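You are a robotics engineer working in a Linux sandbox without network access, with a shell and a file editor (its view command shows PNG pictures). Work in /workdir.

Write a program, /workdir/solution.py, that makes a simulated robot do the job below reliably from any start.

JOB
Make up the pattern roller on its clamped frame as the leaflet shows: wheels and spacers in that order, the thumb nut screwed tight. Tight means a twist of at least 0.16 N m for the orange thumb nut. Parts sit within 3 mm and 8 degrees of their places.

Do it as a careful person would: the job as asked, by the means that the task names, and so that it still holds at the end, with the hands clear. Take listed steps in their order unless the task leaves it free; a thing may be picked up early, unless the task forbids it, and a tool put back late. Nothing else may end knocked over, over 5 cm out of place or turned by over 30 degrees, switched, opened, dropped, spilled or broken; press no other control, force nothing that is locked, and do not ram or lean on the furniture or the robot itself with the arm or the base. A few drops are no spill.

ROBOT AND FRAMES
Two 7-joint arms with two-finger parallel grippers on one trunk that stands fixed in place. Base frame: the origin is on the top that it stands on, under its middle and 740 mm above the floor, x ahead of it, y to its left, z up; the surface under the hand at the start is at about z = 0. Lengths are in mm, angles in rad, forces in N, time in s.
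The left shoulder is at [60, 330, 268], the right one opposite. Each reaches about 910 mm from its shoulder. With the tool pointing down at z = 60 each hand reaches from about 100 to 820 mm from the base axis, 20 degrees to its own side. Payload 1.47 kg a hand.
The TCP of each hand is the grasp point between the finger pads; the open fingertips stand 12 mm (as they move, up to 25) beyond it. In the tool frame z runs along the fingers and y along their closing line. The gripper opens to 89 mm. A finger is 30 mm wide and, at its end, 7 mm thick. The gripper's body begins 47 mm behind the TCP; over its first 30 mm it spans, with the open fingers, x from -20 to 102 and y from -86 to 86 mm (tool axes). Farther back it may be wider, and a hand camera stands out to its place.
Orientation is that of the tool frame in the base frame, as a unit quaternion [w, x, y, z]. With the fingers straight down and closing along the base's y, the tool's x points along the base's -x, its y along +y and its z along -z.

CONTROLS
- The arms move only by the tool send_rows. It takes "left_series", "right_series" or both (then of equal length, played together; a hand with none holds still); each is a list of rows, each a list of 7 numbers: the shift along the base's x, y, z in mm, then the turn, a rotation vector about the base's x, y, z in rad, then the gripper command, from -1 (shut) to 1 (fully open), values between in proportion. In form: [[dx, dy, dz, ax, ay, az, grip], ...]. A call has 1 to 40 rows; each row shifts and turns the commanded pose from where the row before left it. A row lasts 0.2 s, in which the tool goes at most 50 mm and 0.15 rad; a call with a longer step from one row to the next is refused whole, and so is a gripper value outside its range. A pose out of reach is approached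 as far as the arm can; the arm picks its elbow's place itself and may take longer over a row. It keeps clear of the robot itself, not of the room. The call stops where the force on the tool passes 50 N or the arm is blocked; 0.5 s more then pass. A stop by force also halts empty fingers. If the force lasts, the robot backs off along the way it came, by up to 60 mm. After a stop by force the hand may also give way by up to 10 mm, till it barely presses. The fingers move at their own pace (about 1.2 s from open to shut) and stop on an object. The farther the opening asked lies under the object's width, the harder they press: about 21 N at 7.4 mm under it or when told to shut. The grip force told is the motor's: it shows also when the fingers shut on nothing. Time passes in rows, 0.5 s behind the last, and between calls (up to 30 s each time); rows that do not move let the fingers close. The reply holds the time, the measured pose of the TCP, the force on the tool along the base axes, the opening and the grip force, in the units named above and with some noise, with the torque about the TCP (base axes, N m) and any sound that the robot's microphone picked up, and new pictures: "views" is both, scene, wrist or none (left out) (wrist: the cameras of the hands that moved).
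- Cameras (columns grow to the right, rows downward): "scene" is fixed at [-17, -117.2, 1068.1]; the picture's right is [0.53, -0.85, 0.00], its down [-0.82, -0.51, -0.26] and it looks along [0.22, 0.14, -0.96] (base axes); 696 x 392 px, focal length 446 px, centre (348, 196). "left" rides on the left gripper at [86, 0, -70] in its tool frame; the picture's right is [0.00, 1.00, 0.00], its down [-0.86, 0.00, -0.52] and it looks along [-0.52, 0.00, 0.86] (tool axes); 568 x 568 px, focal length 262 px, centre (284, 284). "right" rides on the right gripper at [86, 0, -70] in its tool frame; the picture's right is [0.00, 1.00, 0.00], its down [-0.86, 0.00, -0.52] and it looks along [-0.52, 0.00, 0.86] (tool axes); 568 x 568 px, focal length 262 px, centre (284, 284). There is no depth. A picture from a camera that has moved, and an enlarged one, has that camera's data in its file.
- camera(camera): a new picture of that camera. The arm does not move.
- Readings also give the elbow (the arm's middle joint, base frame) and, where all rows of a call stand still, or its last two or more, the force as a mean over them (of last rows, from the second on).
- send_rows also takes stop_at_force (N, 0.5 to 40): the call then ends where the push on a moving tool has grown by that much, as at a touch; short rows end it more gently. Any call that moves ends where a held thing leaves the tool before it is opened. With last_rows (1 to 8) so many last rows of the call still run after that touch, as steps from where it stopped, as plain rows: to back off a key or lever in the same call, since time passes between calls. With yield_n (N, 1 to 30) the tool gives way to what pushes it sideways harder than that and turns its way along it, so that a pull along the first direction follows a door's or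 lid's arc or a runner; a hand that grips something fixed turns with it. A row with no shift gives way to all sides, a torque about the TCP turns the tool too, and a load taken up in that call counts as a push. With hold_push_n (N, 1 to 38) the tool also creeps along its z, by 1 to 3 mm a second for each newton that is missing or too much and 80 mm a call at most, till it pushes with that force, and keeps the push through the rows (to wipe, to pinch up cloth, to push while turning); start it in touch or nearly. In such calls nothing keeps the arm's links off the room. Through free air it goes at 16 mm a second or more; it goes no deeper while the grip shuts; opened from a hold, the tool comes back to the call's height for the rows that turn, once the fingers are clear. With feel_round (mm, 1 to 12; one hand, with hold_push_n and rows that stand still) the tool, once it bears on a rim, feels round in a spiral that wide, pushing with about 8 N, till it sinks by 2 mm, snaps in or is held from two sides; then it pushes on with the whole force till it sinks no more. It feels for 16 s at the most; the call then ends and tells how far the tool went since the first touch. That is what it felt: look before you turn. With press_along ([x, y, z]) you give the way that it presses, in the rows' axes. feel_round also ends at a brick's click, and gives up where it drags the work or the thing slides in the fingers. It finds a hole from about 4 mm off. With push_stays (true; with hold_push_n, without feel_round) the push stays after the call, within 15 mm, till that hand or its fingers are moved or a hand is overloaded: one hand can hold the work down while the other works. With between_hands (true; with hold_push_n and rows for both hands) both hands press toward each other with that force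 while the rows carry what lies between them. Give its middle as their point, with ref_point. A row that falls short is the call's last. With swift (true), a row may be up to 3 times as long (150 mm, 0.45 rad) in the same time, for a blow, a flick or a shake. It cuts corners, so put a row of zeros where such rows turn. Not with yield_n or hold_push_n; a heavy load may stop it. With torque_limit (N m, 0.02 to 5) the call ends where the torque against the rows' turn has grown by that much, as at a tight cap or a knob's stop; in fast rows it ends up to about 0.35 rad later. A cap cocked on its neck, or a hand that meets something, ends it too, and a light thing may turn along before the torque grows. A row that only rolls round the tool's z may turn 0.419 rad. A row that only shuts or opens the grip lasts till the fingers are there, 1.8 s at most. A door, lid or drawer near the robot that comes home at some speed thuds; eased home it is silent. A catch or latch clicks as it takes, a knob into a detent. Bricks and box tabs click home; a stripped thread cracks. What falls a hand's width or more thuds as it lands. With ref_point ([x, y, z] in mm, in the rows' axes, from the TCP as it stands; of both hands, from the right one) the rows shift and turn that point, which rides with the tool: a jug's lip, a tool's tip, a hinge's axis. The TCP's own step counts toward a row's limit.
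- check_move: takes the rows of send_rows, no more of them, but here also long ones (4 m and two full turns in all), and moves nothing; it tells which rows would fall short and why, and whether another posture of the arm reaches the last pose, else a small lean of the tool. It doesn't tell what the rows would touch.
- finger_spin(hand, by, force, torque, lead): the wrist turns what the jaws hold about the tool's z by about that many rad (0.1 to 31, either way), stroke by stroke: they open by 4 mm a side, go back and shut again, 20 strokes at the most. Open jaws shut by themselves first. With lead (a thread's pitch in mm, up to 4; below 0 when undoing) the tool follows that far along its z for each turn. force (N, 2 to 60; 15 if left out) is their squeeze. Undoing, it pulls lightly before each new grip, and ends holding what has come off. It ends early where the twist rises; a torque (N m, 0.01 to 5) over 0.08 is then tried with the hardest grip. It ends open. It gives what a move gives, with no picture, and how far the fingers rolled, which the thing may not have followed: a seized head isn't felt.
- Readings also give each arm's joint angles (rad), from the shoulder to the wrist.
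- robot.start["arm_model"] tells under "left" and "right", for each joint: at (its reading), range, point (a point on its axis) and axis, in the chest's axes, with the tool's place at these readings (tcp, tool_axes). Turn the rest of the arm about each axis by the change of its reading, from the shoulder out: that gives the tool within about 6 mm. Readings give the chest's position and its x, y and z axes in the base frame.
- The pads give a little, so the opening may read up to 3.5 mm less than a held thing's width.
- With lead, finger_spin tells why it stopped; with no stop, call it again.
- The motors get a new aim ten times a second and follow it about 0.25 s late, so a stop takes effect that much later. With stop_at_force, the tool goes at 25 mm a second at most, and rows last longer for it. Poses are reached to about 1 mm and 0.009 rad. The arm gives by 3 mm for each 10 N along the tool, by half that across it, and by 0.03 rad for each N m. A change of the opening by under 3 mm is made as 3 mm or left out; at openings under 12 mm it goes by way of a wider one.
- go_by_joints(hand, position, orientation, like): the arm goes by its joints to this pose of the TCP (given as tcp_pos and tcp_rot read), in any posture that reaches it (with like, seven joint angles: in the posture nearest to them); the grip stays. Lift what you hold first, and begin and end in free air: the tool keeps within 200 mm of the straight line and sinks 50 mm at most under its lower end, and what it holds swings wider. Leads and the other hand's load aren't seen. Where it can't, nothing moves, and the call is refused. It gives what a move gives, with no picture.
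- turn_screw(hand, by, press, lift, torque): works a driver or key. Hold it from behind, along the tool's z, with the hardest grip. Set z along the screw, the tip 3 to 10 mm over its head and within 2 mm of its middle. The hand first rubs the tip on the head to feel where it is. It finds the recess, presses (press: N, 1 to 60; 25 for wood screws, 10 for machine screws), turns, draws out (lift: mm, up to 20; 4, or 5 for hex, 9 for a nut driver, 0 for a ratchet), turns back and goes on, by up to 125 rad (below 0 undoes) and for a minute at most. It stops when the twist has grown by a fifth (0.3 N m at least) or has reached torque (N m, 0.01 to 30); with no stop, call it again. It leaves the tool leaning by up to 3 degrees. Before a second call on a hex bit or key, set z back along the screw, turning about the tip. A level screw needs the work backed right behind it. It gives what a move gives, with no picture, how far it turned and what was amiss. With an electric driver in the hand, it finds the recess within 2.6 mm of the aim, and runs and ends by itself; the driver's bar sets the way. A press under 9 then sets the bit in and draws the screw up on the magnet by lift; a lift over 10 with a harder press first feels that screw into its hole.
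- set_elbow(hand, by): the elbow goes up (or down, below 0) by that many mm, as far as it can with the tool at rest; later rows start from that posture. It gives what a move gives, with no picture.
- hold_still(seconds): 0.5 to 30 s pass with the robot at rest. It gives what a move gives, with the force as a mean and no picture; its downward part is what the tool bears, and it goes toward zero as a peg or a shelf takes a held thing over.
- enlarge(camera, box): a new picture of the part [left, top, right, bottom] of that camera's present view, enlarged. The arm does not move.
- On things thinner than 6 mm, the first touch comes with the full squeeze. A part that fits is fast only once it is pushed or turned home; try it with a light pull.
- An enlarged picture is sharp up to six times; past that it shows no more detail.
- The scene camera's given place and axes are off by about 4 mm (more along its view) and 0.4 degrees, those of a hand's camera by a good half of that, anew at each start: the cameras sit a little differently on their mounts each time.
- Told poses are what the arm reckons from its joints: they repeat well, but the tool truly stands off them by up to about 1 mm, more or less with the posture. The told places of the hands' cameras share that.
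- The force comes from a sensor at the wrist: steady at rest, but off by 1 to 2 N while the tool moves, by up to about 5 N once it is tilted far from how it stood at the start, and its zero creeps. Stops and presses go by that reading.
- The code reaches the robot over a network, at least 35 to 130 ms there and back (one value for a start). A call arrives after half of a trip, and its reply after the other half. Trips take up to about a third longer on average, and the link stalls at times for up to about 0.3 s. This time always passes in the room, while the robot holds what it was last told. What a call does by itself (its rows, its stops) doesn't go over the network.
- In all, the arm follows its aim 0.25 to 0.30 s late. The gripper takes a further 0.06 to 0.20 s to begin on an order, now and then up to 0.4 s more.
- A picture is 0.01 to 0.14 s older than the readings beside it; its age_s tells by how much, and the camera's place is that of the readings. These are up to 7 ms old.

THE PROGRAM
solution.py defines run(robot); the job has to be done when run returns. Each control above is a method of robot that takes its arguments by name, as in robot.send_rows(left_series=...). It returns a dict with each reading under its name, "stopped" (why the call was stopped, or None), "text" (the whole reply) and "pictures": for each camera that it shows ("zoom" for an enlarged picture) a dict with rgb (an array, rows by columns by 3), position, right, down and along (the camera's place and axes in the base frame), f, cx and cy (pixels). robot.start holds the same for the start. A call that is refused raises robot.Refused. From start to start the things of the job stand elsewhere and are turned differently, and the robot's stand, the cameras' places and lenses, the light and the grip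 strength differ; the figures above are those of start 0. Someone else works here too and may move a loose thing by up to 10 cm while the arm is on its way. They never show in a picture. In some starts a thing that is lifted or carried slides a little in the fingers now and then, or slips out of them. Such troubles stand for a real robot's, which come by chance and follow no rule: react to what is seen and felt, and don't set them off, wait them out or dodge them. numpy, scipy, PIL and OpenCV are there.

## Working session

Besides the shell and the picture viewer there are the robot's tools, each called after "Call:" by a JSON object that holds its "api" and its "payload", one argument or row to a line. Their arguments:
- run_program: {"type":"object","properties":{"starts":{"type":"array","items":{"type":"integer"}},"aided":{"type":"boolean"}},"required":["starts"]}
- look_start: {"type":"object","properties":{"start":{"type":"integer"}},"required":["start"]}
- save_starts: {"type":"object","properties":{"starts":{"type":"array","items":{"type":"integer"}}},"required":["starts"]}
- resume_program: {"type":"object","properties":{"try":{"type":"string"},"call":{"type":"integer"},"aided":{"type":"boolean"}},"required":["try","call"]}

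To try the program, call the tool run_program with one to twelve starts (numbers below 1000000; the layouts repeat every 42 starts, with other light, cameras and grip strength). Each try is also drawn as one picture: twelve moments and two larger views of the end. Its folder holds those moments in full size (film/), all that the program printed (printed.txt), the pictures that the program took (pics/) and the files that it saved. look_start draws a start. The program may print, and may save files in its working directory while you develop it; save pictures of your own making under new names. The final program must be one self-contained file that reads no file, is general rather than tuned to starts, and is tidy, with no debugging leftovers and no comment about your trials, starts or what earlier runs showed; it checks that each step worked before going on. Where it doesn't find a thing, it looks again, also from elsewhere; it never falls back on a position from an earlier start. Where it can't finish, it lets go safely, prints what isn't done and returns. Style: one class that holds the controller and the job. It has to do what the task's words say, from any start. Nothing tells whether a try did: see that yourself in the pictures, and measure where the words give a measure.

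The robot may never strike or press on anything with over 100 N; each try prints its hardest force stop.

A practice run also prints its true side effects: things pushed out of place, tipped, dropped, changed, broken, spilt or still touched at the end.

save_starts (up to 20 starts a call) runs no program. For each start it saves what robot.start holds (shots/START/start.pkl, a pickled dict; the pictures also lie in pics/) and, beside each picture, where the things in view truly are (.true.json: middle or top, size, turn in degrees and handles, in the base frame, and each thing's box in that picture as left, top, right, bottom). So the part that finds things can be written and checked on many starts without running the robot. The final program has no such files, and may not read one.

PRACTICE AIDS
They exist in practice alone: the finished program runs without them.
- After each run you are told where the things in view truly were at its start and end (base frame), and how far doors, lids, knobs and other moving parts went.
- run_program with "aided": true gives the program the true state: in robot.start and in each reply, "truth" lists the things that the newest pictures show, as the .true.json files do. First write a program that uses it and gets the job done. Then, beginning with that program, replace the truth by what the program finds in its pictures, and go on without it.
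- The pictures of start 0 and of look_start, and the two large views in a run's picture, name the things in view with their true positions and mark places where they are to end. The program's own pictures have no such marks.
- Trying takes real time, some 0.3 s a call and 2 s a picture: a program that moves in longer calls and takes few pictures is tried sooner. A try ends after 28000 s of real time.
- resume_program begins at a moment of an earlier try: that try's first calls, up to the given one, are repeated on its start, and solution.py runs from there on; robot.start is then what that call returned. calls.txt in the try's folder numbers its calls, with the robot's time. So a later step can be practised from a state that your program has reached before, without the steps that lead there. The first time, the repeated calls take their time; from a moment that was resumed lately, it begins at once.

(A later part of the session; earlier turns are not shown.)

```bash
cd /workdir; cat src/20_plans.py src/60_job.py
```

```text
    # ------------------------------------------------------------------ choosing postures

    def choose_rest(self, hand):
        """The raised posture in which an arm waits: turned outwards as far as the walls allow."""
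        turns, leans = (grid.ravel() for grid in np.meshgrid(np.arange(-1.6, 1.61, 0.2), (0.0, 0.2, 0.4)))
        postures = PARKED + np.outer(turns, np.eye(7)[0]) + np.outer(leans, np.eye(7)[1])
        room = self.clearance(hand, postures, FULL_OPENING, self.fixtures(), other=PARKED)
        outwards = 0.4 * np.sign(self.arm[hand].shoulder[1])
        return postures[np.argmax(np.minimum(room, 35) - 8 * np.abs(turns - outwards) - 20 * leans)]

    @staticmethod
    def crowding(free, room):
        """The cost of paths with so much clearance at their points; the first point needs more."""
        least = np.minimum(free.min(1), free[:, 0] - 8)
        return np.where(least > -3, 3 * np.maximum(1 - least / room, 0) ** 2, np.inf)

    def choose(self, hand, paths, axes, costs, opening, solids, room=12.0):
        """The best of several straight tool paths, with the postures along it; None if none will do.

        paths holds a few points for each candidate, axes its tool axes and costs what speaks
        against it.  Less than room round the arm costs extra.
        """
        swings = (0, 0.3, -0.3, 0.6, -0.6, 0.9, -0.9, 1.3, -1.3, 1.7, -1.7, 2.2, -2.2)
        crowded = self.crowding(self.hand_room(paths, axes, opening, solids), room)
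        index, swing, branch = (grid.ravel() for grid in np.meshgrid(
            np.flatnonzero(np.isfinite(crowded + costs)), swings, (1, -1)))
        reached = np.isfinite(self.solve(hand, paths[index, -1], axes[index], swing, branch)[:, 0])
        index, swing, branch = index[reached], swing[reached], branch[reached]
        postures = self.solve(hand, paths[index], axes[index, None], swing[:, None], branch[:, None])
        limits = self.arm[hand].limits
        slack = np.minimum(postures - limits[:, 0], limits[:, 1] - postures).min(1)
        costs = (costs[index] + 0.5 * np.abs(swing) + 0.5 * (branch < 0) + 2 * np.maximum(0.35 - slack, 0).sum(1)
                 + 3 * np.maximum(0.8 - postures[..., 3], 0).max(1) + np.ptp(postures, axis=1).max(1) ** 2
                 + 0.05 * np.abs(postures[:, 0] - self.posture(hand)).sum(1))
        bounds = costs + crowded[index]
        order = np.argsort(bounds)[:min(np.isfinite(bounds).sum(), 2400)]
        other, best = self.rest[self.partner(hand)], None
        for first in range(0, len(order), 40):
            batch = order[first:first + 40]
            if best is not None and bounds[batch[0]] > best.cost:
                break
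            free = self.clearance(hand, postures[batch].reshape(-1, 7), opening, solids, at_work=True, other=other)
            totals = costs[batch] + self.crowding(free.reshape(len(batch), -1), room)
            pick = batch[np.argmin(totals)]
            if totals.min() < (np.inf if best is None else best.cost):
                best = Record(hand=hand, cost=totals.min(), index=index[pick], axes=axes[index[pick]],
                              path=paths[index[pick]], postures=postures[pick], opening=opening)
        return best

    def grasps(self, kind, plain):
        """Ways of taking a part that lies flat: plain ones from straight above, or slanted ones.

        For each: the tool's axes, the middle of the part's underside in these axes, the way from
        the grasp back to where the approach begins, and what speaks against it.
        """
        radius, height = SIZE[kind]
        if plain:
            heading = np.arange(48) * np.pi / 24
            tilt, lean, side, slant = np.zeros((4, len(heading)))
            gap, length = tilt + (4.5 if kind == "nut" else 2.5), tilt + 65
        else:
            heading, tilt, lean, side, slant, gap, length = self.random.uniform(
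                (0, -0.55, -0.3, -12, -1, -4, 20), (2 * np.pi, 1.1, 0.3, 12, 2, height - 6, 150), (9000, 7)).T
            lean = np.sign(lean) * np.maximum(np.abs(lean) - 0.1, 0)
            slant, gap, length = np.clip(slant, 0, 1), np.maximum(gap, 2.5), np.maximum(length, 60)
        axes = self.pointing(heading, tilt) @ self.turned(0, lean)
        up = axes[:, 2]
        crossing = gap + FINGER_HALF_WIDTH * np.abs(up[:, 0]) + side * up[:, 0] + (radius + 12) * np.abs(up[:, 1])
        feet = np.outer(side, (1, 0, 0)) + self.finger_reach(2 * radius) * UP - crossing[:, None] * up
        depth = height - crossing - radius * np.abs(up[:, 1])
        back = length[:, None] * (np.outer(1 - slant, UP) - slant[:, None] * axes[:, :, 2])
        costs = np.abs(tilt) + 5 * np.abs(lean) + 0.3 * np.maximum(8 - depth, 0) + 0.002 * length
        sight = np.einsum("nji,nj->ni", axes, -back) + feet - LENS
        usable = (depth > 4) & (np.abs(np.arctan2(-sight[:, 0], sight[:, 2]) - 0.4) < 0.45)
        return axes[usable], feet[usable], back[usable], costs[usable]

    def plan_reach(self, hand, place, grasps, opening, solids):
        """The best of these grasps for a hand at a place on the table."""
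        axes, feet, back, costs = grasps
        ends = place - np.einsum("nij,nj->ni", axes, feet)
        paths = ends[:, None] + back[:, None] * np.array([[1.0], [0.7], [0.4], [0.15], [0.0]])
        for failed in self.failures:
            if failed.hand == hand and np.linalg.norm(failed.place - place) < 15:
                costs = costs + 6 * np.exp(-np.sum((axes - failed.axes) ** 2, (1, 2)) / 0.2)
        near = [solid for solid in solids if self.distances(place[None], [solid])[0] < 700]
        plan = self.choose(hand, paths, axes, costs, opening, near)
        if plan is not None:
            plan.place, plan.foot = place, feet[plan.index]
        return plan

    def plan_grasp(self, part, slanted_too=True):
        """The best way to take a part; plain, with a hand that reaches the axle, if possible."""
        solids = self.fixtures() + self.loose_solids(part)
        best = None
        for plain, spare, extra in ((True, 26, 0.0), (True, 14, 0.8), (False, 14, RELAY_COST)):
            if (best is not None and best.total < extra + 0.4) or not (plain or slanted_too):
                break
            grasps = self.grasps(part.kind, plain)
            for hand in HANDS:
                plan = self.plan_reach(hand, part.middle - (0, 0, SIZE[part.kind][1] / 2), grasps,
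                                       2 * SIZE[part.kind][0] + spare, solids)
                if plan is not None:
                    plan.part, plan.direct = part, plain and hand in self.stations
                    plan.total = plan.cost + (extra + self.stations[hand].cost if plan.direct else RELAY_COST)
                    best = plan if best is None or plan.total < best.total else best
        return best

    def plan_stations(self):
        """For each hand that can work at the axle, its best posture there."""
        headings = np.arange(24) * np.pi / 12
        heights = AXLE_TOP + np.array([65, 20, -PALM + 12])
        paths = np.tile(np.array([*self.frame[:2], 0]) + np.outer(heights, UP), (len(headings), 1, 1))
        plans = [self.choose(hand, paths, self.pointing(headings), 0 * headings, 70.0, self.fixtures(), 25.0)
                 for hand in HANDS]
        plans = [plan for plan in plans if plan is not None]
        if not plans:
            raise RuntimeError("neither hand reaches the axle")
        least = min(plan.cost for plan in plans)
        return {plan.hand: Record(postures=plan.postures, axes=plan.axes, cost=plan.cost - least, foot=None)
                for plan in plans if plan.cost < least + 2}

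    def plan_relay(self, hand):
        """How to set the held part down at a free place from which it can be taken plainly."""
        load = self.load[hand]
        solids = self.fixtures() + self.loose_solids()
        room = self.distances(self.spots + 15 * UP, solids)
        shoulders = np.array([self.arm[other].shoulder for other in (hand, min(self.stations, key=lambda name: self.stations[name].cost))])
        strain = np.abs(np.linalg.norm((self.spots[:, None] - shoulders)[..., :2], axis=-1) - 450).max(1)
        costs = (3 * np.maximum(110 - room, 0) + np.maximum(strain, 100) + 300 * self.unseen
                 + 0.2 * np.linalg.norm(self.spots[:, :2] - self.frame[:2], axis=1))
        costs[(room < 55) | (self.table_margin(self.spots) < 70)] = np.inf
        headings = np.arange(24) * np.pi / 12
        grasps = (self.pointing(headings, load.tilt), np.tile(load.foot, (24, 1)), np.tile(65 * UP, (24, 1)), 0 * headings)
        for _ in range(12):
            spot = self.spots[np.argmin(costs)]
            if np.isinf(costs.min()):
                break
            costs[np.linalg.norm(self.spots - spot, axis=1) < 70] = np.inf
            plan = self.plan_reach(hand, spot, grasps, 2 * SIZE[load.kind][0] + 14, solids)
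            if plan is not None and plan.cost < 3:
                onward = self.plan_grasp(Record(kind=load.kind, middle=spot + SIZE[load.kind][1] / 2 * UP), False)
                if onward is not None and onward.direct and onward.total < 2:
                    return plan
        raise RuntimeError("there is no free place to set a part down")

    def table_margin(self, points):
        """How far inside the table's edges points lie."""
        local = (points @ self.turned(2, self.table.yaw))[..., :2]
        return np.minimum(local - self.table.low, self.table.high - local).min(-1)
    # ------------------------------------------------------------------ the axle

    def learn_axle(self, hand):
        """Find the axle's tip, and how the camera sits on the hand, by rolling the hand over it."""
        station = self.stations[hand]
        self.set_opening(hand, 70)
        self.bring(hand, station.postures[0])
        tip, spread, sightings = np.array([*self.frame[:2], AXLE_TOP]), 14.0, []
        for posture in self.outlooks(hand):
            self.travel(hand, posture)
            view = self.close_up(hand, tip, 12 + spread)
            found, score = self.find_tip(view, tip, spread)
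            if score > 0.35:
                sightings.append((view, self.project(view, found)))
                tip, spread = found, 8.0
        if len(sightings) < 3:
            raise RuntimeError("the axle's tip is not to be seen")

        def misfits(values):
            errors = [values[2:5] / 3, values[5:] / 0.005]
            for view, pixel in sightings:
                view.position, view.axes = self.corrected(view, values[2:])
                errors.append((self.at_height(view, pixel, AXLE_TOP)[:2] - values[:2]) / 0.2)
            return np.hstack(errors)

        fit = least_squares(misfits, np.hstack([tip[:2], np.zeros(6)]), loss="soft_l1", x_scale=[1] * 5 + [0.01] * 3)
        self.mount[hand], self.frame[:2], station.foot = fit.x[2:], fit.x[:2], np.append(fit.x[:2], 0)
        self.refine_frame(self.look(hand))

    def roll_range(self, hand, postures, most, room):
        """How far, up to most, the hand can roll back and forth from postures and keep this room."""
        ends = []
        for rolls in (np.linspace(0, -most, 13), np.linspace(0, most, 13)):
            rolled = (np.atleast_2d(postures)[:, None] + np.outer(rolls, ROLL)).reshape(-1, 7)
            free = self.clearance(hand, rolled, self.opening(hand), self.fixtures()) > room
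            free &= np.abs(rolled[:, 6]) < self.arm[hand].limits[6, 1] - 0.15
            ends.append(rolls[np.argmin(np.append(free.reshape(-1, 13).all(0)[1:], False))])
        return ends

    def outlooks(self, hand):
        """Postures over the axle at two heights, rolled as widely as there is room for."""
        high, low = self.stations[hand].postures[:2]
        one, other = np.outer(self.roll_range(hand, (high, low), 1.5, 10), ROLL)
        middle = (one + other) / 2
        return [high + middle, high + one, low + one, low + middle, low + other, high + other]

    def height_on_axle(self, hand, kind, expected):
        """How high a part's underside is on the axle; None unless it shows there, about as expected."""
        foot, high = self.stations[hand].foot + expected * UP, self.stations[hand].postures[0]
        self.bring(hand, high)
        for roll in (0, *self.roll_range(hand, high, 1.5, 10)):
            self.travel(hand, high + roll * ROLL)
            view = self.close_up(hand, foot + SIZE[kind][1] / 2 * UP, SIZE[kind][0] + 10)
            found, _, score = self.find_part(view, kind, foot, UP, (0.7, 0.7, 8, 0))
            if score > 0.42:
                return found[2]
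        return None

    # ------------------------------------------------------------------ taking parts

    def fetch(self, kind):
        """Take a part of this kind so that it can go on the axle; tell which hand has it."""
        for hand in HANDS:
            if self.load[hand] is not None:
                self.set_down(hand)
        for _ in range(8):
            plan = self.next_grasp(kind)
            if plan.direct and self.stations[plan.hand].foot is None:
                self.learn_axle(plan.hand)
            if self.pick(plan):
                if plan.direct:
                    return plan.hand
                self.set_down(plan.hand)
        raise RuntimeError(f"the {kind} part could not be taken")

    def next_grasp(self, kind):
        """A plan for taking a part of this kind; those that the growing stack would hem in go first."""
        for _ in range(3):
            if not self.search([kind], 12):
                raise RuntimeError(f"no {kind} part is to be found")
            for part in sorted(self.parts, key=lambda part: np.linalg.norm(part.middle[:2] - self.frame[:2])):
                if part.kind == kind:
                    plan = self.plan_grasp(part)
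                    if plan is not None:
                        return plan
                    self.forget(part)
                    self.suspect(part.middle)
        raise RuntimeError(f"neither hand can get at the {kind} part")

    def forget(self, part):
        self.parts = [other for other in self.parts if other is not part]

    def measure(self, hand, part):
        """Find a part's exact place with the camera above it; False if it is not there."""
        self.note_parts(self.look(hand))
        if not any(other is part for other in self.parts):
            return False
        (radius, height), spread = SIZE[part.kind], min(part.error, 12) + 3
        view = self.close_up(hand, part.middle, radius + spread + 3)
        foot, _, score = self.find_part(view, part.kind, part.middle - height / 2 * UP, UP, (spread, spread, 0, 0))
        if score < 0.42:
            self.forget(part)
            self.suspect(part.middle)
            return False
        part.middle, part.error = foot + height / 2 * UP, 3.0
        return True

    def pick(self, plan):
        """Take a part as planned; False if it lies otherwise than was thought."""
        hand, part = plan.hand, plan.part
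        radius, height = SIZE[part.kind]

        def room(shift):
            return self.hand_room(plan.path + shift, plan.axes, plan.opening, self.fixtures() + self.loose_solids(part)).min()

        needed = min(room(0.0), 4) - 2
        self.bring(hand, plan.postures[0], plan.opening)
        if not self.measure(hand, part):
            return False
        shift = part.middle - height / 2 * UP - plan.place
        if np.linalg.norm(shift) > 20 or room(shift) < needed:
            return False
        if all(self.glide(hand, point + shift, plan.axes, 5.0) for point in plan.path[2:]):
            foot = (plan.place + shift - self.position(hand)) @ plan.axes
            self.set_opening(hand, 0)
            if abs(self.opening(hand) - 2 * radius + 1) < 4:
                self.forget(part)
                self.load[hand] = Record(kind=part.kind, foot=foot * (1, 0, 1), tilt=np.arcsin(plan.axes[2, 0]))
            else:
                self.set_opening(hand, plan.opening)
        if self.load[hand] is None:
            self.failures.append(plan)
            part.error = 10.0
        self.glide(hand, plan.path[0] + shift, plan.axes, 15.0)
        return self.load[hand] is not None

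    def inspect_load(self, hand):
        """Find how the part sits in the fingers; False if that cannot be made out."""
        load, position, axes = self.load[hand], self.position(hand), self.axes(hand)
        radius, height = SIZE[load.kind]
        foot, up = position + axes @ load.foot, axes @ self.turned(1, -load.tilt) @ -UP
        view = self.close_up(hand, foot + height / 2 * up, radius + 12)
        for spread in ((4, 1.5, 4, 0.12), (12, 1.5, 12, 0.5)):
            found, axis, score = self.find_part(view, load.kind, foot, up, spread)
            if score > 0.52:
                shift = (found - foot) @ axes * (1, 0, 1)
                tilt = np.arctan2(axis @ axes[:, 0], -axis @ axes[:, 2]) - load.tilt
                trust = 0.5 if np.linalg.norm(shift) < 2.5 and abs(tilt) < 0.05 else 1.0
                load.foot, load.tilt = load.foot + trust * shift, load.tilt + trust * tilt
                return True
        return False

    def set_down(self, hand):
        """Put the held part on a free place of the table."""
        self.inspect_load(hand)
        plan, kind = self.plan_relay(hand), self.load[hand].kind
        self.bring(hand, plan.postures[0])
        if self.glide(hand, plan.path[-1] + 12 * UP, plan.axes, 4.0):
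            self.glide(hand, plan.path[-1] - 3 * UP, plan.axes, 3.0)
        self.load[hand] = None
        self.set_opening(hand, plan.opening)
        self.parts.append(Record(kind=kind, middle=plan.place + SIZE[kind][1] / 2 * UP, error=8.0))
        self.glide(hand, plan.path[0], plan.axes, 15.0)

    # ------------------------------------------------------------------ building the roller

    def load_foot(self, hand):
        return self.position(hand) + self.axes(hand) @ self.load[hand].foot

    def lower_load(self, hand, height, guard=8.0):
        """Move the load, upright on the axle's line, till its underside is at a height."""
        station, load = self.stations[hand], self.load[hand]
        axes = station.axes @ self.turned(1, load.tilt)
        return self.glide(hand, station.foot + height * UP - axes @ load.foot, axes, guard)

    def slip_on(self, hand):
        """Bring the held part's hole down over the axle's tip; tell whether it went on."""
        station, load = self.stations[hand], self.load[hand]
        depth = 3.5 if load.kind == "nut" else 8.0
        self.bring(hand, station.postures[0])
        for _ in range(3):
            if not self.inspect_load(hand) or abs(load.tilt) > 0.15 or abs(load.foot[0]) > 10:
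                return False
            if all(self.lower_load(hand, AXLE_TOP + height) for height in (22, 11, 4)):
                self.lower_load(hand, AXLE_TOP - 10, 4.0 if load.kind == "nut" else 9.0)
                if self.load_foot(hand)[2] > AXLE_TOP - 8:
                    self.rows(hand, np.zeros((5, 6)), hold_push_n=7, feel_round=5, press_along=[0, 0, -1])
                if self.load_foot(hand)[2] < AXLE_TOP - depth:
                    return True
            self.glide(hand, self.position(hand) + 30 * UP, guard=15.0)
        return False

    def let_down(self, hand):
        """Carry the threaded part as far down the axle as the hand goes, and let go."""
        load, position = self.load[hand], self.position(hand)
        lowest = max(self.stack_top() - 2 + position[2] - self.load_foot(hand)[2], AXLE_TOP - PALM + 4)
        self.glide(hand, np.append(position[:2], min(lowest, position[2])), guard=5.0)
        self.load[hand] = None
        self.set_opening(hand, 2 * SIZE[load.kind][0] + 20)

    def turn_nut(self, hand, angle, **options):
        """Turn the gripped nut clockwise, following the thread; tell whether the twist rose."""
        count = int(np.ceil(angle / 0.14))
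        row = np.array([0, 0, -PITCH / (2 * np.pi), 0, 0, -1]) * angle / count
        return bool(self.rows(hand, [row] * count, torque_limit=0.12, **options))

    def start_nut(self, hand):
        """Give the nut on the axle's tip a first turn, so that its thread takes, and let go."""
        _, ahead = self.roll_range(hand, self.posture(hand), np.pi / 2, 5)
        self.turn_nut(hand, max(ahead, 0.1), ref_point=(self.load_foot(hand) - self.position(hand)).tolist())
        self.load[hand] = None
        self.set_opening(hand, NUT_OPENING)

    def leave_axle(self, hand):
        """Draw a hand that is at the axle straight up and off it."""
        position = self.position(hand)
        if np.linalg.norm(position[:2] - self.frame[:2]) < 30 and position[2] < AXLE_TOP + 60:
            self.glide(hand, np.append(position[:2], AXLE_TOP + 65), guard=15.0)

    def add(self, kind):
        """Put a part on the axle and see that it is there; tell which hand did it."""
        expected, allowed = (AXLE_TOP - 7, 7) if kind == "nut" else (self.stack_top(), 5)
        for _ in range(6):
            hand = None
            try:
                hand = self.fetch(kind)
                if self.slip_on(hand):
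                    (self.start_nut if kind == "nut" else self.let_down)(hand)
                    self.leave_axle(hand)
            except RuntimeError as trouble:
                print(f"Trouble: {trouble}.")
                self.back_off()
            if hand is not None and self.load[hand] is None:
                height = self.height_on_axle(hand, kind, expected)
                if height is not None and abs(height - expected) < allowed:
                    return hand
                self.suspect(self.frame)
        raise RuntimeError(f"the {kind} part could not be put on the axle")

    def tighten(self, hand):
        """Run the nut down its thread stroke by stroke, and see and feel that it is tight."""
        station, seat = self.stations[hand], AXLE_TOP - THREAD_LENGTH
        twist = 0.0
        for _ in range(4):
            height = self.height_on_axle(hand, "nut", seat + 3)
            if height is None:
                raise RuntimeError("the nut is not on the axle")
            if twist > 1.15 * TIGHT and height < seat + 2:
                print(f"The nut took a twist of {twist:.2f} N m.")
                return
            self.bring(hand, station.postures[0], NUT_OPENING)
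            if self.glide(hand, station.foot + (height + 27) * UP, station.axes, 5.0):
                twist = self.run_nut_down(hand)
            self.set_opening(hand, NUT_OPENING)
            self.leave_axle(hand)
        raise RuntimeError("the nut did not get tight")

    def run_nut_down(self, hand):
        """Turn the nut between the open fingers until it stops; tell the twist that it took."""
        back, ahead = self.roll_range(hand, self.posture(hand), 2.6, 3)
        stroke = np.clip((ahead - back) // (np.pi / 4), 1, 3) * np.pi / 4
        begin = self.axes(hand) @ self.turned(2, np.clip(-stroke / 2, back, ahead - stroke))
        foot = self.stations[hand].foot
        for _ in range(int(60 / stroke)):
            self.set_opening(hand, NUT_OPENING)
            self.glide(hand, foot + self.position(hand) * UP, begin, 10.0)
            unloaded = self.state[hand + "_ft_torque"][2]
            self.set_opening(hand, 0)
            if self.opening(hand) < 2 * SIZE["nut"][0] - 6:
                break
            if self.turn_nut(hand, stroke):
                twist = 0.0
                for _ in range(15):
                    self.rows(hand, [(0, 0, 0, 0, 0, -0.02), np.zeros(6), np.zeros(6)])
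                    twist = max(twist, self.state[hand + "_ft_torque"][2] - unloaded)
                    if twist > 1.6 * TIGHT:
                        break
                if twist > 0.5 * TIGHT:
                    return twist
        return 0.0

    def back_off(self):
        """After a mishap: open empty fingers and get clear of the axle."""
        for hand in HANDS:
            if self.load[hand] is None and self.opening(hand) < 40:
                self.set_opening(hand, 45)
            if self.frame is not None:
                self.leave_axle(hand)

    def withdraw(self):
        """Put down what is still held and raise both arms clear of the work."""
        steps = [self.back_off]
        steps += [partial(self.set_down, hand) for hand in HANDS if self.load[hand] is not None]
        for step in steps + [partial(self.park, hand) for hand in HANDS]:
            try:
                step()
            except (RuntimeError, self.robot.Refused) as trouble:
                print(f"Trouble while withdrawing: {trouble}.")

    def build(self):
        """The job from first to last."""
        order = self.survey()
        sequence = [kind for wheel in order for kind in (wheel, "spacer")][:-1]
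        self.search(sequence + ["nut"], 6)
        self.stations = self.plan_stations()
        self.learn_axle(min(self.stations, key=lambda hand: self.stations[hand].cost))
        for kind in sequence:
            self.add(kind)
            self.stack.append(kind)
        self.tighten(self.add("nut"))

    def run(self):
        try:
            self.build()
            print(f"Done: the axle holds {', '.join(self.stack)} and the tight nut.")
        except (RuntimeError, self.robot.Refused) as trouble:
            print(f"Not done: {trouble}.  The axle holds {', '.join(self.stack) or 'nothing'}; the nut is not known to be tight.")
        self.withdraw()


def run(robot):
    RollerJob(robot).run()
```

```bash
cd /workdir; cat src/30_wide.py src/40_close.py
```

```text
    # ------------------------------------------------------------------ pictures

    def view_of(self, picture, camera):
        """A picture with its camera's pose, corrected by what is known of the mount."""
        axes = np.array([picture["right"], picture["down"], picture["along"]], float).T
        view = Record(camera=camera, rgb=picture["rgb"], f=picture["f"], masks=None,
                      centre=np.array([picture["cx"], picture["cy"]]) - 0.5,
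                      half=np.array(picture["rgb"].shape[1::-1]) / 2,
                      told=(np.array(picture["position"], float), axes), robot=self.robot_spheres())
        view.position, view.axes = self.corrected(view, self.mount[camera])
        return view

    def lens_of(self, hand):
        """A hand's camera as it is told to sit on the tool."""
        view, axes = self.view_of(self.robot.start["pictures"][hand], hand), self.axes(hand)
        view.told = ((view.told[0] - self.position(hand)) @ axes, axes.T @ view.told[1])
        return view

    def view_from(self, hand, posture):
        """The view, without a picture, that a hand's camera has in a posture."""
        lens = self.lens[hand]
        origins, axes = self.links(hand, posture)
        middles, radii, _ = self.body(hand, posture, self.opening(hand))
        place, turn = self.corrected(lens, self.mount[hand])
        return Record(camera=hand, f=lens.f, centre=lens.centre, half=lens.half, robot=(middles[0], radii),
                      position=origins[0, 7] + axes[0, 7] @ place, axes=axes[0, 7] @ turn)

    def look(self, camera):
        return self.view_of(self.call("camera", camera=camera)["pictures"][camera], camera)

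    @staticmethod
    def corrected(view, mount):
        """Place and axes of a camera that is shifted and turned by mount in its own axes."""
        position, axes = view.told
        return position + axes @ mount[:3], axes @ Rotation.from_rotvec(mount[3:]).as_matrix()

    @staticmethod
    def project(view, points):
        """Pixel coordinates of points; those behind the camera land far outside the picture."""
        local = (np.asarray(points, float) - view.position) @ view.axes
        pixels = view.centre + view.f * local[..., :2] / np.maximum(local[..., 2:], 1.0)
        return np.where(local[..., 2:] > 1.0, pixels, -1e4)

    @staticmethod
    def at_height(view, pixels, height):
        """Where the rays through pixels meet a level plane."""
        flat = (np.asarray(pixels, float) - view.centre) / view.f
        rays = np.concatenate([flat, np.ones_like(flat[..., :1])], -1) @ view.axes.T
        return view.position + rays * (height - view.position[2]) / np.minimum(rays[..., 2:], -1e-3)

    def sample(self, view, image, points):
        """Values of an image where points appear in it, NaN outside."""
        pixels = self.project(view, points).astype(np.float32)
        grid = pixels.reshape(-1, pixels.shape[-2], 2)
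        values = cv2.remap(image, grid, None, cv2.INTER_LINEAR, borderValue=(np.nan,) * 4)
        return values.reshape(pixels.shape[:-1] + image.shape[2:])

    @staticmethod
    def shades(view):
        """Per pixel: log of red over green, log of green over blue, brightest channel."""
        smooth = cv2.GaussianBlur(view.rgb.astype(np.float32), (0, 0), 0.8) + 2.0
        red, green, blue = np.log(smooth).transpose(2, 0, 1)
        return red - green, green - blue, smooth.max(2)

    def learn_table_colour(self, camera):
        """Take the commonest beige on the table's plane as this camera's colour reference."""
        grid = np.stack(np.meshgrid(np.arange(0, 700, 6.0), np.arange(-450, 450, 6.0), [0.0]), -1)
        found = np.concatenate([
            self.sample(view, cv2.blur(np.dstack(self.shades(view)), (5, 5)), grid[:, :, 0]).reshape(-1, 3)
            for view in self.views if view.camera == camera])
        found = found[found[:, 2] > 60]
        counts, reds, yellows = np.histogram2d(found[:, 0], found[:, 1], (40, 50), ((-0.16, 0.24), (-0.08, 0.42)))
        counts = cv2.GaussianBlur(counts, (0, 0), 1.5)
        peaks = np.argwhere((counts == cv2.dilate(counts, np.ones((7, 7)))) & (counts > 0.25 * counts.max()))
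        red, yellow = peaks[np.argmax(peaks[:, 1])]
        self.table_colour[camera] = (reds[red] + 0.005, yellows[yellow] + 0.005)

    def masks(self, view):
        """Which pixels have the colour of what, judged against the table top."""
        if view.masks is None:
            red, yellow, light = self.shades(view)
            red, yellow = red - self.table_colour[view.camera][0], yellow - self.table_colour[view.camera][1]
            beige = (np.abs(red) < 0.06) & (np.abs(yellow) < 0.07) & (light > 55)
            usual = np.median(light[beige]) if beige.sum() > 200 else 130.0
            weight = (beige & (light > 0.6 * usual)).astype(np.float32)
            around = (cv2.blur(weight * light, (101, 101)) + 0.02 * usual) / (cv2.blur(weight, (101, 101)) + 0.02)
            level = light / around
            golden = red + 0.15 * yellow > 0.23
            view.masks = {
                "table": beige & (level > 0.6),
                "paper": (np.abs(red) < 0.1) & (yellow < -0.06) & (yellow > -0.3) & (level > 1.0),
                "wood": (red > 0.15) & (red < 0.36) & (yellow > 0.0) & (yellow < 0.4) & (level > 0.3),
                "olive": (red > -0.2) & (yellow > 0.4) & ~golden,
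                "red": (red > 0.55) & (yellow < 0.1),
                "nut": (red > 0.36) & (red < 0.8) & (yellow > 0.1),
                "yellow": (red < 0.35) & (yellow > 0.7) & golden,
                "green": (red < -0.35) & (yellow > 0.15),
                "blue": (red < -0.22) & (yellow < -0.35),
                "black": (np.abs(red) < 0.2) & (yellow > -0.45) & (yellow < 0.2) & (level < 0.42),
                "grey": (np.abs(red) < 0.13) & (yellow > -0.45) & (yellow < -0.06) & (level < 0.72),
            }
            view.masks["spacer"] = view.masks["black"] | view.masks["grey"]
            view.masks["wheel"] = np.any([view.masks[wheel] for wheel in WHEELS], 0)
        return view.masks

    def evidence(self, views, colour, points, blur):
        """The share of the views that show a colour at each of the points."""
        total, count = 0.0, 0.0
        for view in views:
            mask = cv2.GaussianBlur(self.masks(view)[colour].astype(np.float32), (0, 0), blur)
            values = self.sample(view, mask, points)
            total, count = total + np.nan_to_num(values), count + np.isfinite(values)
        return total / np.maximum(count, 1)

    # ------------------------------------------------------------------ the fixed things

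    @staticmethod
    def placed(pose, points):
        """Points given in the axes of a thing that stands at pose (x, y, yaw)."""
        return np.asarray(points, float) @ Rotation.from_rotvec(pose[2] * UP).as_matrix().T + [*pose[:2], 0]

    @staticmethod
    def on_sheet(places):
        """Places on the leaflet's sheet as points in the leaflet's axes."""
        across, up = np.asarray(places, float).T
        return np.stack([across, up * np.sin(SHEET_LEAN), up * np.cos(SHEET_LEAN)], -1)

    def find_pattern(self, pattern):
        """Pose and score of a thing, given as rows of (colour, weight, points at one height)."""
        step, reach = 6.0, 50
        xs, ys = np.arange(-300, 1200, step), np.arange(-900, 900, step)
        maps = [weight / len(points) * self.evidence(self.views, colour, np.stack(np.broadcast_arrays(
            xs[:, None], ys, points[0][2]), -1), 1.5) for colour, weight, points in pattern]
        best = (-np.inf, None)
        for yaw in np.arange(0, 2 * np.pi, 0.05):
            score = 0.0
            for layer, (_, _, points) in zip(maps, pattern):
                for i, j in np.rint(self.placed((0, 0, yaw), points)[:, :2] / step).astype(int) + reach:
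                    score = score + layer[i:len(xs) - 2 * reach + i, j:len(ys) - 2 * reach + j]
            i, j = np.unravel_index(np.argmax(score), score.shape)
            best = max(best, (score[i, j], (xs[i + reach], ys[j + reach], yaw)))
        layers = [(view, 0.3 if view.camera == "scene" else 1.0, {
            colour: cv2.GaussianBlur(self.masks(view)[colour].astype(np.float32), (0, 0), 2.0)
            for colour, _, _ in pattern}) for view in self.views]

        def misfit(pose):
            return -sum(trust * weight * np.nan_to_num(self.sample(view, images[colour], self.placed(pose, points))).mean()
                        for view, trust, images in layers for colour, weight, points in pattern)

        simplex = np.array(best[1]) + np.vstack([np.zeros(3), np.diag([6, 6, 0.04])])
        fit = minimize(misfit, best[1], method="Nelder-Mead",
                       options={"initial_simplex": simplex, "xatol": 0.2, "fatol": 1e-3, "maxfev": 120})
        return fit.x, best[0] / sum(weight for _, weight, _ in pattern if weight > 0)

    def find_frame(self):
        """The clamp by its wooden board and post and the roller's olive handle."""
        along = np.arange(-30, 171, 20)
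        return self.find_pattern((
            ("wood", 1.0, [(x, y, 12) for x in along for y in (-29, 29)] + [(-39, y, 12) for y in (-15, 0, 15)] * 2),
            ("wood", -0.7, [(x, y, 3) for x in along[:7] for y in (-45, 45)] + [(-54, y, 3) for y in (-20, 0, 20)] * 2),
            ("olive", 1.0, [(x, 0, 93) for x in (82, 92, 102, 112, 122, 180)]),
            ("olive", -0.3, [(x, 0, 93) for x in (45, 55, 65)]),
            ("wood", 0.5, [(x, y, 116) for x in (142, 154) for y in (-12, 0, 12)])))

    def find_leaflet(self):
        """The leaflet by its white sheet and the layout of the pictures on it."""
        rows = (("wheel", 1.0, (-65, -45, 133, 153), 233), ("wheel", 1.0, (-63, -43, 137, 157), 147),
                ("wheel", 0.5, (-62, 64, 88), 52), ("olive", 1.0, (-10, 10, 135, 160, 185), 48),
                ("olive", 0.3, (-150, -125), 222), ("paper", 0.5, (-195, -110, 10, 110, 195), 20),
                ("paper", 0.3, (-195, -110, -10, 90, 195), 135), ("paper", 0.2, (60, 120, 190), 285),
                ("paper", -0.3, (-180, -90, 0, 90, 180), -12))
        return self.find_pattern([(colour, weight, self.on_sheet([(u, up) for u in across]))
                                  for colour, weight, across, up in rows])

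    def read_order(self):
        """The wheels in the order of the leaflet's steps, or None while that is not clear."""
        patch = np.array([(u, v) for u in range(-16, 17, 4) for v in range(-9, 10, 3)])
        points = np.array([self.placed(self.leaflet, self.on_sheet(patch + place)) for place in WHEEL_PICTURES])
        seen = np.array([self.evidence(self.views, wheel, points, 0.5).mean(1) for wheel in WHEELS])
        order = seen.argmax(0)
        clear = len(set(order)) == len(WHEELS) and np.all(seen.max(0) > 0.08 + 0.7 * seen.sum(0))
        return [WHEELS[i] for i in order] if clear else None

    def find_table(self):
        """The table top: its yaw, with y towards the wall behind the leaflet, and its extent."""
        step = 6.0
        grid = np.stack(np.broadcast_arrays(np.arange(-500, 1400, step)[:, None], np.arange(-1100, 1100, step), 0.0), -1)
        top = (self.evidence(self.views, "table", grid, 2.0) > 0.3).astype(np.uint8)
        top = cv2.morphologyEx(top, cv2.MORPH_OPEN, np.ones((9, 9)))
        _, labels, stats, _ = cv2.connectedComponentsWithStats(cv2.dilate(top, np.ones((7, 7))))
        points = grid[(labels == 1 + np.argmax(stats[1:, 4])) & (top > 0)]
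        ahead = self.frame[2] + np.pi * (np.cos(self.frame[2] - self.leaflet[2]) < 0)
        behind_leaflet = self.placed((0, 0, -ahead), self.placed(self.leaflet, (0, 200, 0)))[1]
        edges = np.arange(behind_leaflet, behind_leaflet + 500, 2.0)
        best = (0.0, ahead, behind_leaflet + 50)
        for yaw in ahead + np.arange(-0.12, 0.121, 0.01):
            depths = np.sort(self.placed((0, 0, -yaw), points)[:, 1])
            before, at, beyond = (np.searchsorted(depths, edges + shift) for shift in (-18, 0, 18))
            fall = (at - before) - (beyond - at)
            best = max(best, (fall.max(), yaw, edges[np.argmax(fall)]))
        _, yaw, wall = best
        feet = self.placed((0, 0, -yaw), [self.arm[hand].shoulder for hand in HANDS])[:, :2]
        low, high = np.percentile(self.placed((0, 0, -yaw), points)[:, :2], (0.5, 99.5), axis=0)
        return Record(yaw=yaw, low=np.minimum(low, feet.min(0) - 100),
                      high=np.maximum((high[0], wall), feet.max(0) + (100, 140)))

    @staticmethod
    def ring(count):
        """Evenly spread unit vectors in the level plane."""
        angles = np.arange(count) * 2 * np.pi / count
        return np.stack([np.cos(angles), np.sin(angles), 0 * angles], -1)
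    # ------------------------------------------------------------------ close looks

    def close_up(self, hand, point, radius):
        """An enlarged picture of what a hand's camera sees round a point."""
        view = self.view_from(hand, self.posture(hand))
        half = np.clip(1.15 * radius * view.f / ((point - view.position) @ view.axes[:, 2]), 45, 200)
        middle = np.clip(self.project(view, point), half, 2 * view.half - half)
        box = np.rint(np.hstack([middle - half, middle + half])).astype(int).tolist()
        return self.view_of(self.call("enlarge", camera=hand, box=box)["pictures"]["zoom"], hand)

    def edge_strength(self, view, gradients, lines):
        """How well sets of lines in space (set, line, point) lie on the edges of a picture."""
        pixels = self.project(view, lines)
        along = np.diff(pixels, axis=2).reshape(len(lines), -1, 2)
        along /= np.linalg.norm(along, axis=-1, keepdims=True) + 1e-9
        middles = (pixels[:, :, 1:] + pixels[:, :, :-1]).reshape(len(lines), -1, 2).astype(np.float32) / 2
        by_x, by_y = (cv2.remap(gradient, middles, None, cv2.INTER_LINEAR) for gradient in gradients)
        across = np.linalg.norm(by_x * along[..., 1:] - by_y * along[..., :1], axis=-1)
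        lengthwise = np.linalg.norm(by_x * along[..., :1] + by_y * along[..., 1:], axis=-1)
        return (np.maximum(across - lengthwise, 0) / (across + 0.08)).mean(1)

    def fit_outline(self, view, outline, spread, point):
        """The values, within spread of zero, that lay outline(values) best on a picture's edges.

        Random trials close in on them while the picture is blurred less and less.  Their score
        is told too.
        """
        scale = view.f / np.linalg.norm(point - view.position)
        image = np.log(view.rgb.astype(np.float32) + 12)
        trials = self.random.uniform(-1, 1, (6000, len(spread))) * spread
        for blur in (0.6, 0.6, 0.5, 0.5, 0.4, 0.4, 0.3, 0.3, 0.25, 0.2, 0.2, 0.2, 0.2):
            sigma = max(blur * scale, 1.0)
            smooth = cv2.GaussianBlur(image, (0, 0), sigma)
            gradients = [cv2.Sobel(smooth, -1, *order, scale=sigma / 3) for order in ((1, 0), (0, 1))]
            scores = self.edge_strength(view, gradients, outline(trials))
            best = trials[np.argsort(-scores)[:int(100 * blur)]]
            picks = self.random.integers(0, len(best), (3, 600))
            trials = np.vstack([best, best[picks[0] // 2] + 0.6 * (best[picks[1]] - best[picks[2]])
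                                + self.random.normal(0, blur ** 2 / 16, (600, len(spread))) * spread])
            trials = np.clip(trials, -spread, spread)
        return best[0], scores.max()

    @staticmethod
    def arcs(edges, phase=0.0):
        """Points along arcs round the z axis, given as in EDGES; phase turns their lobes."""
        radius, lobes, height, first, last = np.array(edges, float).T[:, :, None]
        angles = first + (last - first) * np.linspace(0, 1, 17)
        radii = radius + lobes * np.cos(8 * angles - phase)
        return np.stack([radii * np.cos(angles), radii * np.sin(angles), height + 0 * radii], -1)

    @staticmethod
    def facing(view, point, up=UP):
        """Axes at a point with z along up and x towards the camera."""
        sideways = np.cross(up, view.position - point)
        sideways /= np.linalg.norm(sideways)
        return np.array([np.cross(sideways, up), sideways, up]).T

    def find_tip(self, view, guess, spread):
        """Where a close-up shows the axle's tip, taken to be as high as guess, and the score."""
        rounds = self.arcs(((3.05, 0, 0, -3.14, 0), (3.05, 0, 0, 0, 3.14), (AXLE_RADIUS, 0, -THREAD_LENGTH, -1.2, 1.2)))
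        sides = [np.linspace((0, y, -2.5), (0, y, -24), 17) for y in (-AXLE_RADIUS, AXLE_RADIUS)]
        lines = guess + np.vstack([rounds, sides]) @ self.facing(view, guess).T
        shift, score = self.fit_outline(view, lambda shifts: lines + shifts[:, None, None], spread * (1 - UP), guess)
        return guess + shift, score

    def find_part(self, view, kind, foot, up, spread):
        """A part's pose in a close-up: the middle of its underside, its axis, and the score.

        spread tells how far it may be from the guess: towards the camera, sideways, along its
        axis, and leaning towards the camera.
        """
        axes, middle = self.facing(view, foot, up), SIZE[kind][1] / 2 * UP

        def outline(values):
            turns = axes @ self.turned(1, values[:, 3])
            lines = (self.arcs(EDGES[kind], values[:, 4, None, None]) - middle) @ turns[:, None].swapaxes(2, 3)
            return lines + (foot + (values[:, :3] + middle) @ axes.T)[:, None, None]

        values, score = self.fit_outline(view, outline, np.append(spread, 4.0 * (kind == "nut")), foot)
        up = axes @ self.turned(1, values[3]) @ UP
        return foot + axes @ (values[:3] + middle) - middle[2] * up, up, score

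    def refine_frame(self, view):
        """Turn the frame's model about the axle until the board's edges fit a picture."""
        (middle, _, _), (length, width, half), _ = FRAME_SOLIDS[0]
        lines = np.array([np.linspace((middle + start * length, side * width, 2 * half),
                                      (middle + end * length, side * width, 2 * half), 17)
                          for side in (-1, 1) for start, end in ((-0.9, 0), (0, 0.9))])

        def outline(turns):
            return lines @ self.turned(2, self.frame[2] + turns).swapaxes(2, 3) + [*self.frame[:2], 0]

        turn, score = self.fit_outline(view, outline, np.array([0.08]), np.array([*self.frame[:2], 0]))
        if score > 0.25:
            self.frame[2] += turn[0]
```

```bash
cd /workdir; cat src/50_survey.py; cat dev/lg.sh dev/probe3.py; cat runs/018_start33/log.txt | cut -c1-500
```

```text
    # ------------------------------------------------------------------ looking round

    def survey(self):
        """Find the frame, the leaflet and the parts; tell the order in which the wheels go on."""
        self.views = [self.view_of(picture, camera) for camera, picture in self.robot.start["pictures"].items()]
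        self.find_fixtures()
        for hand in HANDS:
            self.park(hand)
        self.views += [self.look(camera) for camera in self.mount]
        for _ in range(10):
            before = self.frame
            self.find_fixtures()
            if self.table is None:
                points = self.spots
                weights = np.prod([1 - 0.8 * self.coverage(view, points) for view in self.views], 0)
            elif len(self.views) < 7 or before is None or np.linalg.norm((self.frame - before) * (1, 1, 150)) > 15:
                points, weights = self.placed(self.frame, (68, 0, 30) + self.ring(24) * (150, 80, 0)), np.ones(24)
            elif self.read_order() is None:
                points = self.placed(self.leaflet, self.on_sheet(WHEEL_PICTURES) - (0, 15, 0))
                weights = self.random.uniform(size=len(points))
            else:
                break
            self.views.append(self.look_at(points, weights))
        else:
            raise RuntimeError("the frame and the leaflet's steps could not be made out")
        self.spots = self.spots[self.table_margin(self.spots) > 0]
        self.unseen = np.ones(len(self.spots))
        for view in self.views:
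            self.note_parts(view)
        return self.read_order()

    def find_fixtures(self):
        """Fit the frame, the leaflet and the table to all the survey's pictures so far."""
        for camera in self.mount:
            self.learn_table_colour(camera)
        self.frame, self.leaflet = (pose if score > 0.33 else None for pose, score in (self.find_frame(), self.find_leaflet()))
        self.table = None if self.frame is None or self.leaflet is None else self.find_table()
        self.rest = {hand: self.choose_rest(hand) for hand in HANDS}

    def coverage(self, view, points):
        """For each point, the chance that a small thing there would be noticed in a view."""
        grain = np.linalg.norm(points - view.position, axis=-1) / view.f
        return self.in_sight(view, points, self.fixtures()) * np.clip(1.3 - grain / 3.5, 0, 0.97)

    def look_at(self, points, weights):
        """Bring a hand's camera to where it shows the most of some weighted points, and look."""
        points = points[self.random.choice(len(points), 400, p=weights / weights.sum())]
        lowest = 250 if self.table is not None else SHEET_HEIGHT + 50
        choices = []
        for hand in HANDS:
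            heading, tilt, distance, swing = self.random.uniform(
                (0, -0.3, 180, -0.6), (2 * np.pi, 1.0, 520, 0.6), (len(points), 4)).T
            axes = self.pointing(heading, tilt)
            places = points - distance[:, None] * (axes @ (-0.2, 0, 1)) - axes @ (70, 0, 0)
            postures = self.solve(hand, places, axes, swing)
            postures = postures[np.isfinite(postures[:, 0]) & (places[:, 2] > lowest)]
            free = self.clearance(hand, postures, self.opening(hand), self.fixtures(), self.load[hand],
                                  other=self.rest[self.partner(hand)])
            choices += [(self.coverage(self.view_from(hand, posture), points).mean()
                         * np.exp(-0.02 * np.abs(posture - self.posture(hand)).sum()), hand, posture)
                        for posture in postures[free > 40]]
        if not choices:
            raise RuntimeError("there is no room to look from")
        _, hand, posture = max(choices, key=lambda choice: choice[0])
        self.bring(hand, posture)
        return self.look(hand)

    def search(self, kinds, looks):
        """Look over the table until parts of these kinds are known; tell whether they are."""
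        def known():
            return all(sum(part.kind == kind for part in self.parts) >= kinds.count(kind) for kind in kinds)

        for camera in [*self.mount] + [None] * looks:
            if not known():
                self.note_parts(self.look(camera) if camera else self.look_at(self.spots + 10 * UP, self.unseen + 1e-4))
        return known()

    def suspect(self, place):
        """Take the table as unseen again, above all round a place."""
        distances = np.linalg.norm(self.spots[:, :2] - place[:2], axis=1)
        self.unseen = np.maximum(self.unseen, 0.05 + np.exp(-(distances / 180) ** 2))

    # ------------------------------------------------------------------ the loose parts

    def silhouette(self, view, kind, middle, extra=0.0):
        """The outline in pixels that a part has when it lies flat with its middle at a point."""
        radius, height = SIZE[kind]
        rims = middle + np.vstack([(radius + extra) * self.ring(16) + side * height / 2 * UP for side in (-1, 1)])
        return cv2.convexHull(self.project(view, rims).astype(np.float32))

    def blobs(self, view, colour):
        """The compact patches of a colour in a picture: their outlines, areas and middles."""
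        mask = cv2.morphologyEx(self.masks(view)[colour].astype(np.uint8), cv2.MORPH_CLOSE, np.ones((3, 3)))
        for contour in cv2.findContours(mask, cv2.RETR_EXTERNAL, cv2.CHAIN_APPROX_SIMPLE)[0]:
            corners = contour + np.array([(0.5, 0), (0, 0.5), (-0.5, 0), (0, -0.5)])
            outline = cv2.convexHull(corners.reshape(-1, 2).astype(np.float32))
            moments = cv2.moments(outline)
            if 25 < moments["m00"] < 2.5 * cv2.contourArea(contour):
                yield outline, moments["m00"], np.array([moments["m10"], moments["m01"]]) / moments["m00"]

    def spot_parts(self, view):
        """The parts on the table that a picture shows, by their colour, size and shape."""
        found, solids = [], self.fixtures()
        feet = [(self.arm[hand].shoulder * (1, 1, 0), np.eye(3), (72, 0, 100), True, 0.0) for hand in HANDS]
        for kind, colour in (*zip(SIZE, SIZE), ("spacer", "black"), ("spacer", "grey")):
            radius, height = SIZE[kind]
            for outline, area, pixel in self.blobs(view, colour):
                middle = self.at_height(view, pixel, height / 2)
                distance = np.linalg.norm(middle - view.position)
                if distance > 4 * view.f or self.table_margin(middle) < 0:
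                    continue
                expected = self.silhouette(view, kind, middle)
                shared = cv2.intersectConvexConvex(outline, expected)[0]
                match = shared / (area + cv2.contourArea(expected) - shared)
                if (match > 0.5 and self.in_sight(view, middle + height / 2 * UP, solids)[0]
                        and self.distances(middle[None], solids + feet)[0] > 0):
                    error = 2 + 0.012 * distance + 1.5 * radius * (1 - match)
                    found.append(Record(kind=kind, middle=middle, error=error))
        found.sort(key=lambda part: part.error)
        return [part for rank, part in enumerate(found)
                if all(np.linalg.norm(other.middle - part.middle) > 18 for other in found[:rank])]

    def is_gone(self, view, part):
        """Whether a picture clearly shows that a part is not where it was."""
        region = np.zeros(view.rgb.shape[:2], np.uint8)
        if self.coverage(view, part.middle + (SIZE[part.kind][0] + part.error) * self.ring(8)).min() < 0.5:
            return False
        cv2.fillConvexPoly(region, self.silhouette(view, part.kind, part.middle, part.error).astype(np.int32), 1)
        coloured = self.masks(view)[part.kind][region > 0].sum()
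        return coloured < 0.25 * cv2.contourArea(self.silhouette(view, part.kind, part.middle))

    def note_parts(self, view):
        """Bring the list of loose parts up to date with a picture."""
        found, kept = self.spot_parts(view), []
        for part in sorted(self.parts, key=lambda part: part.error):
            apart = [np.linalg.norm(other.middle - part.middle) - other.error - part.error
                     if other.kind == part.kind else np.inf for other in found]
            if min(apart, default=np.inf) < SIZE[part.kind][0]:
                again = found.pop(np.argmin(apart))
                if again.error < part.error or min(apart) > 0:
                    part.middle, part.error = again.middle, again.error
            elif self.is_gone(view, part):
                self.suspect(part.middle)
                continue
            kept.append(part)
        self.parts = kept + found
        self.unseen *= 1 - self.coverage(view, self.spots + 10 * UP)
#!/bin/bash
# lg.sh run from to
awk -v a=$2 -v b=$3 '/^[0-9]/{n=$1} n>=a&&n<=b' /workdir/runs/$1*/log.txt | grep -vE "## route|roll_range" | sed "s/array//g; s/np.float64//g; s/  */ /g; s/'stop_at_force'/g/; s/send_rows/rows/; s/go_by_joints/go/; s/'stopped': .stopped in//" | cut -c1-${4:-210}
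def run(robot):
    j=restore(robot,'/workdir/runs/017_start33/state_355.pkl');h='right';j.grip[h]=0.03
    print(j.arm[h].limits.T)
    def q(t): print(t,j.position(h),j.posture(h),j.state[h+'_force'])
    q('start');j.glide(h,j.position(h)+25*UP)
    for k in range(2):
        for sgn,step in ((1,.4),(-1,.4),(1,.14),(-1,.14)):
            n=int(2.4/step);row=np.hstack([np.zeros(3),j.axes(h)[:,2]*sgn*step])
            j.rows(h,[row]*n);q(f'roll {sgn} {step}')
    j.travel(h,j.stations[h].postures[0]);j.glide(h,j.stations[h].foot+184*UP,j.stations[h].axes);q('down')
    for by in (1.5,1.5,6,31):
        r=j.call('finger_spin',hand=h,by=by,lead=1.25,torque=0.22);q(f"spin {by} {r['fingers rolled']} {r['strokes']} {r['stopped']}")
356 568.6 send_rows r {'stop_at_force': 8.0} [ 0.  0. 25.  0.]  -> [213.5 231.1 208.9] F [-0.1, 0.1, -0.2] Tz 0.01 w 46.4 0.1 
357 569.6 send_rows r {} [ 0.  0.  0. -2.]  -> [214.3 231.  208.7] F [0.0, -0.1, -0.1] Tz 0.01 w 46.4 0.0 {'right hand out of reach, approached as far as the arm can': 'row 2 (row 2: the arm would meet the other arm; short by 0.0 mm and 0.401 rad)'}
358 570.6 send_rows r {} [0. 0. 0. 2.]  -> [214.2 230.9 208.6] F [0.2, 0.1, -0.3] Tz 0.02 w 46.4 0.1 {'right hand out of reach, approached as far as the arm can': 'row 2 (row 2: the arm would meet the other arm; short by 0.0 mm and 0.262 rad)'}
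359 572.2 send_rows r {} [ 0.    0.    0.   -2.38]  -> [214.3 230.9 208.3] F [-0.4, 0.4, 0.2] Tz 0.01 w 46.4 0.1 {'right hand out of reach, approached as far as the arm can': 'row 5 (row 5: the arm would meet the other arm; short by 0.0 mm and 0.14 rad)'}
360 573.8 send_rows r {} [0.   0.   0.   2.38]  -> [213.8 231.1 208.4] F [-0.2, 0.1, -0.1] Tz 0.01 w 46.4 0.2 {'right hand out of reach, approached as far as the arm can': 'row 5 (row 5: the arm would meet the other arm; short by 0.0 mm and 0.14 rad)'}
361 574.7 send_rows r {} [ 0.  0.  0. -2.]  -> [214.2 231.  208.8] F [-0.1, 0.0, 0.1] Tz 0.01 w 46.4 0.0 {'right hand out of reach, approached as far as the arm can': 'row 2 (row 2: the arm would meet the other arm; short by 0.0 mm and 0.262 rad)'}
362 575.7 send_rows r {} [0. 0. 0. 2.]  -> [214.  231.  208.4] F [0.2, -0.1, -0.4] Tz 0.01 w 46.4 0.1 {'right hand out of reach, approached as far as the arm can': 'row 2 (row 2: the arm would meet the other arm; short by 0.0 mm and 0.262 rad)'}
363 577.3 send_rows r {} [ 0.    0.    0.   -2.38]  -> [214.5 231.3 208.8] F [0.0, 0.0, -0.6] Tz 0.01 w 46.4 0.1 {'right hand out of reach, approached as far as the arm can': 'row 5 (row 5: the arm would meet the other arm; short by 0.0 mm and 0.14 rad)'}
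364 578.9 send_rows r {} [0.   0.   0.   2.38]  -> [214.1 231.2 208.7] F [0.1, 0.0, -0.1] Tz 0.01 w 46.4 0.0 {'right hand out of reach, approached as far as the arm can': 'row 5 (row 5: the arm would meet the other arm; short by 0.0 mm and 0.14 rad)'}
## route ['right'] 1 0.0s
365 579.9 go_by_joints r {}  0.05 -> [214.  230.7 226.9] F [0.2, 0.5, 0.1] Tz 0.01 w 46.4 0.0 
366 582.3 send_rows r {'stop_at_force': 8.0} [ -0.08   0.5  -42.9    0.  ]  -> [213.9 231.9 183.6] F [-0.2, -0.1, 0.0] Tz 0.02 w 46.4 0.0 
367 589.9 finger_spin r {'by': 1.5, 'lead': 1.25, 'torque': 0.22}   -> [216.7 231.3 183.3] F [0.2, -0.2, 0.0] Tz 0.01 w 45.2 0.1 {'fingers rolled': 1.501, 'strokes': 2}
368 597.5 finger_spin r {'by': 1.5, 'lead': 1.25, 'torque': 0.22}   -> [216.4 228.8 183.2] F [-0.3, -0.3, -0.1] Tz 0.01 w 45.2 0.1 {'fingers rolled': 1.501, 'strokes': 2}
369 626.0 finger_spin r {'by': 6, 'lead': 1.25, 'torque': 0.22}   -> [215.5 230.  182.2] F [-0.1, 0.5, 0.0] Tz 0.01 w 45.2 0.0 {'fingers rolled': 6.004, 'strokes': 3}
370 689.7 finger_spin r {'by': 31, 'lead': 1.25, 'torque': 0.22}   -> [215.2 230.3 179.7] F [-0.7, 0.2, -0.5] Tz 0.0 w 45.2 0.1 {'fingers rolled': 16.581, 'strokes': 6}
```

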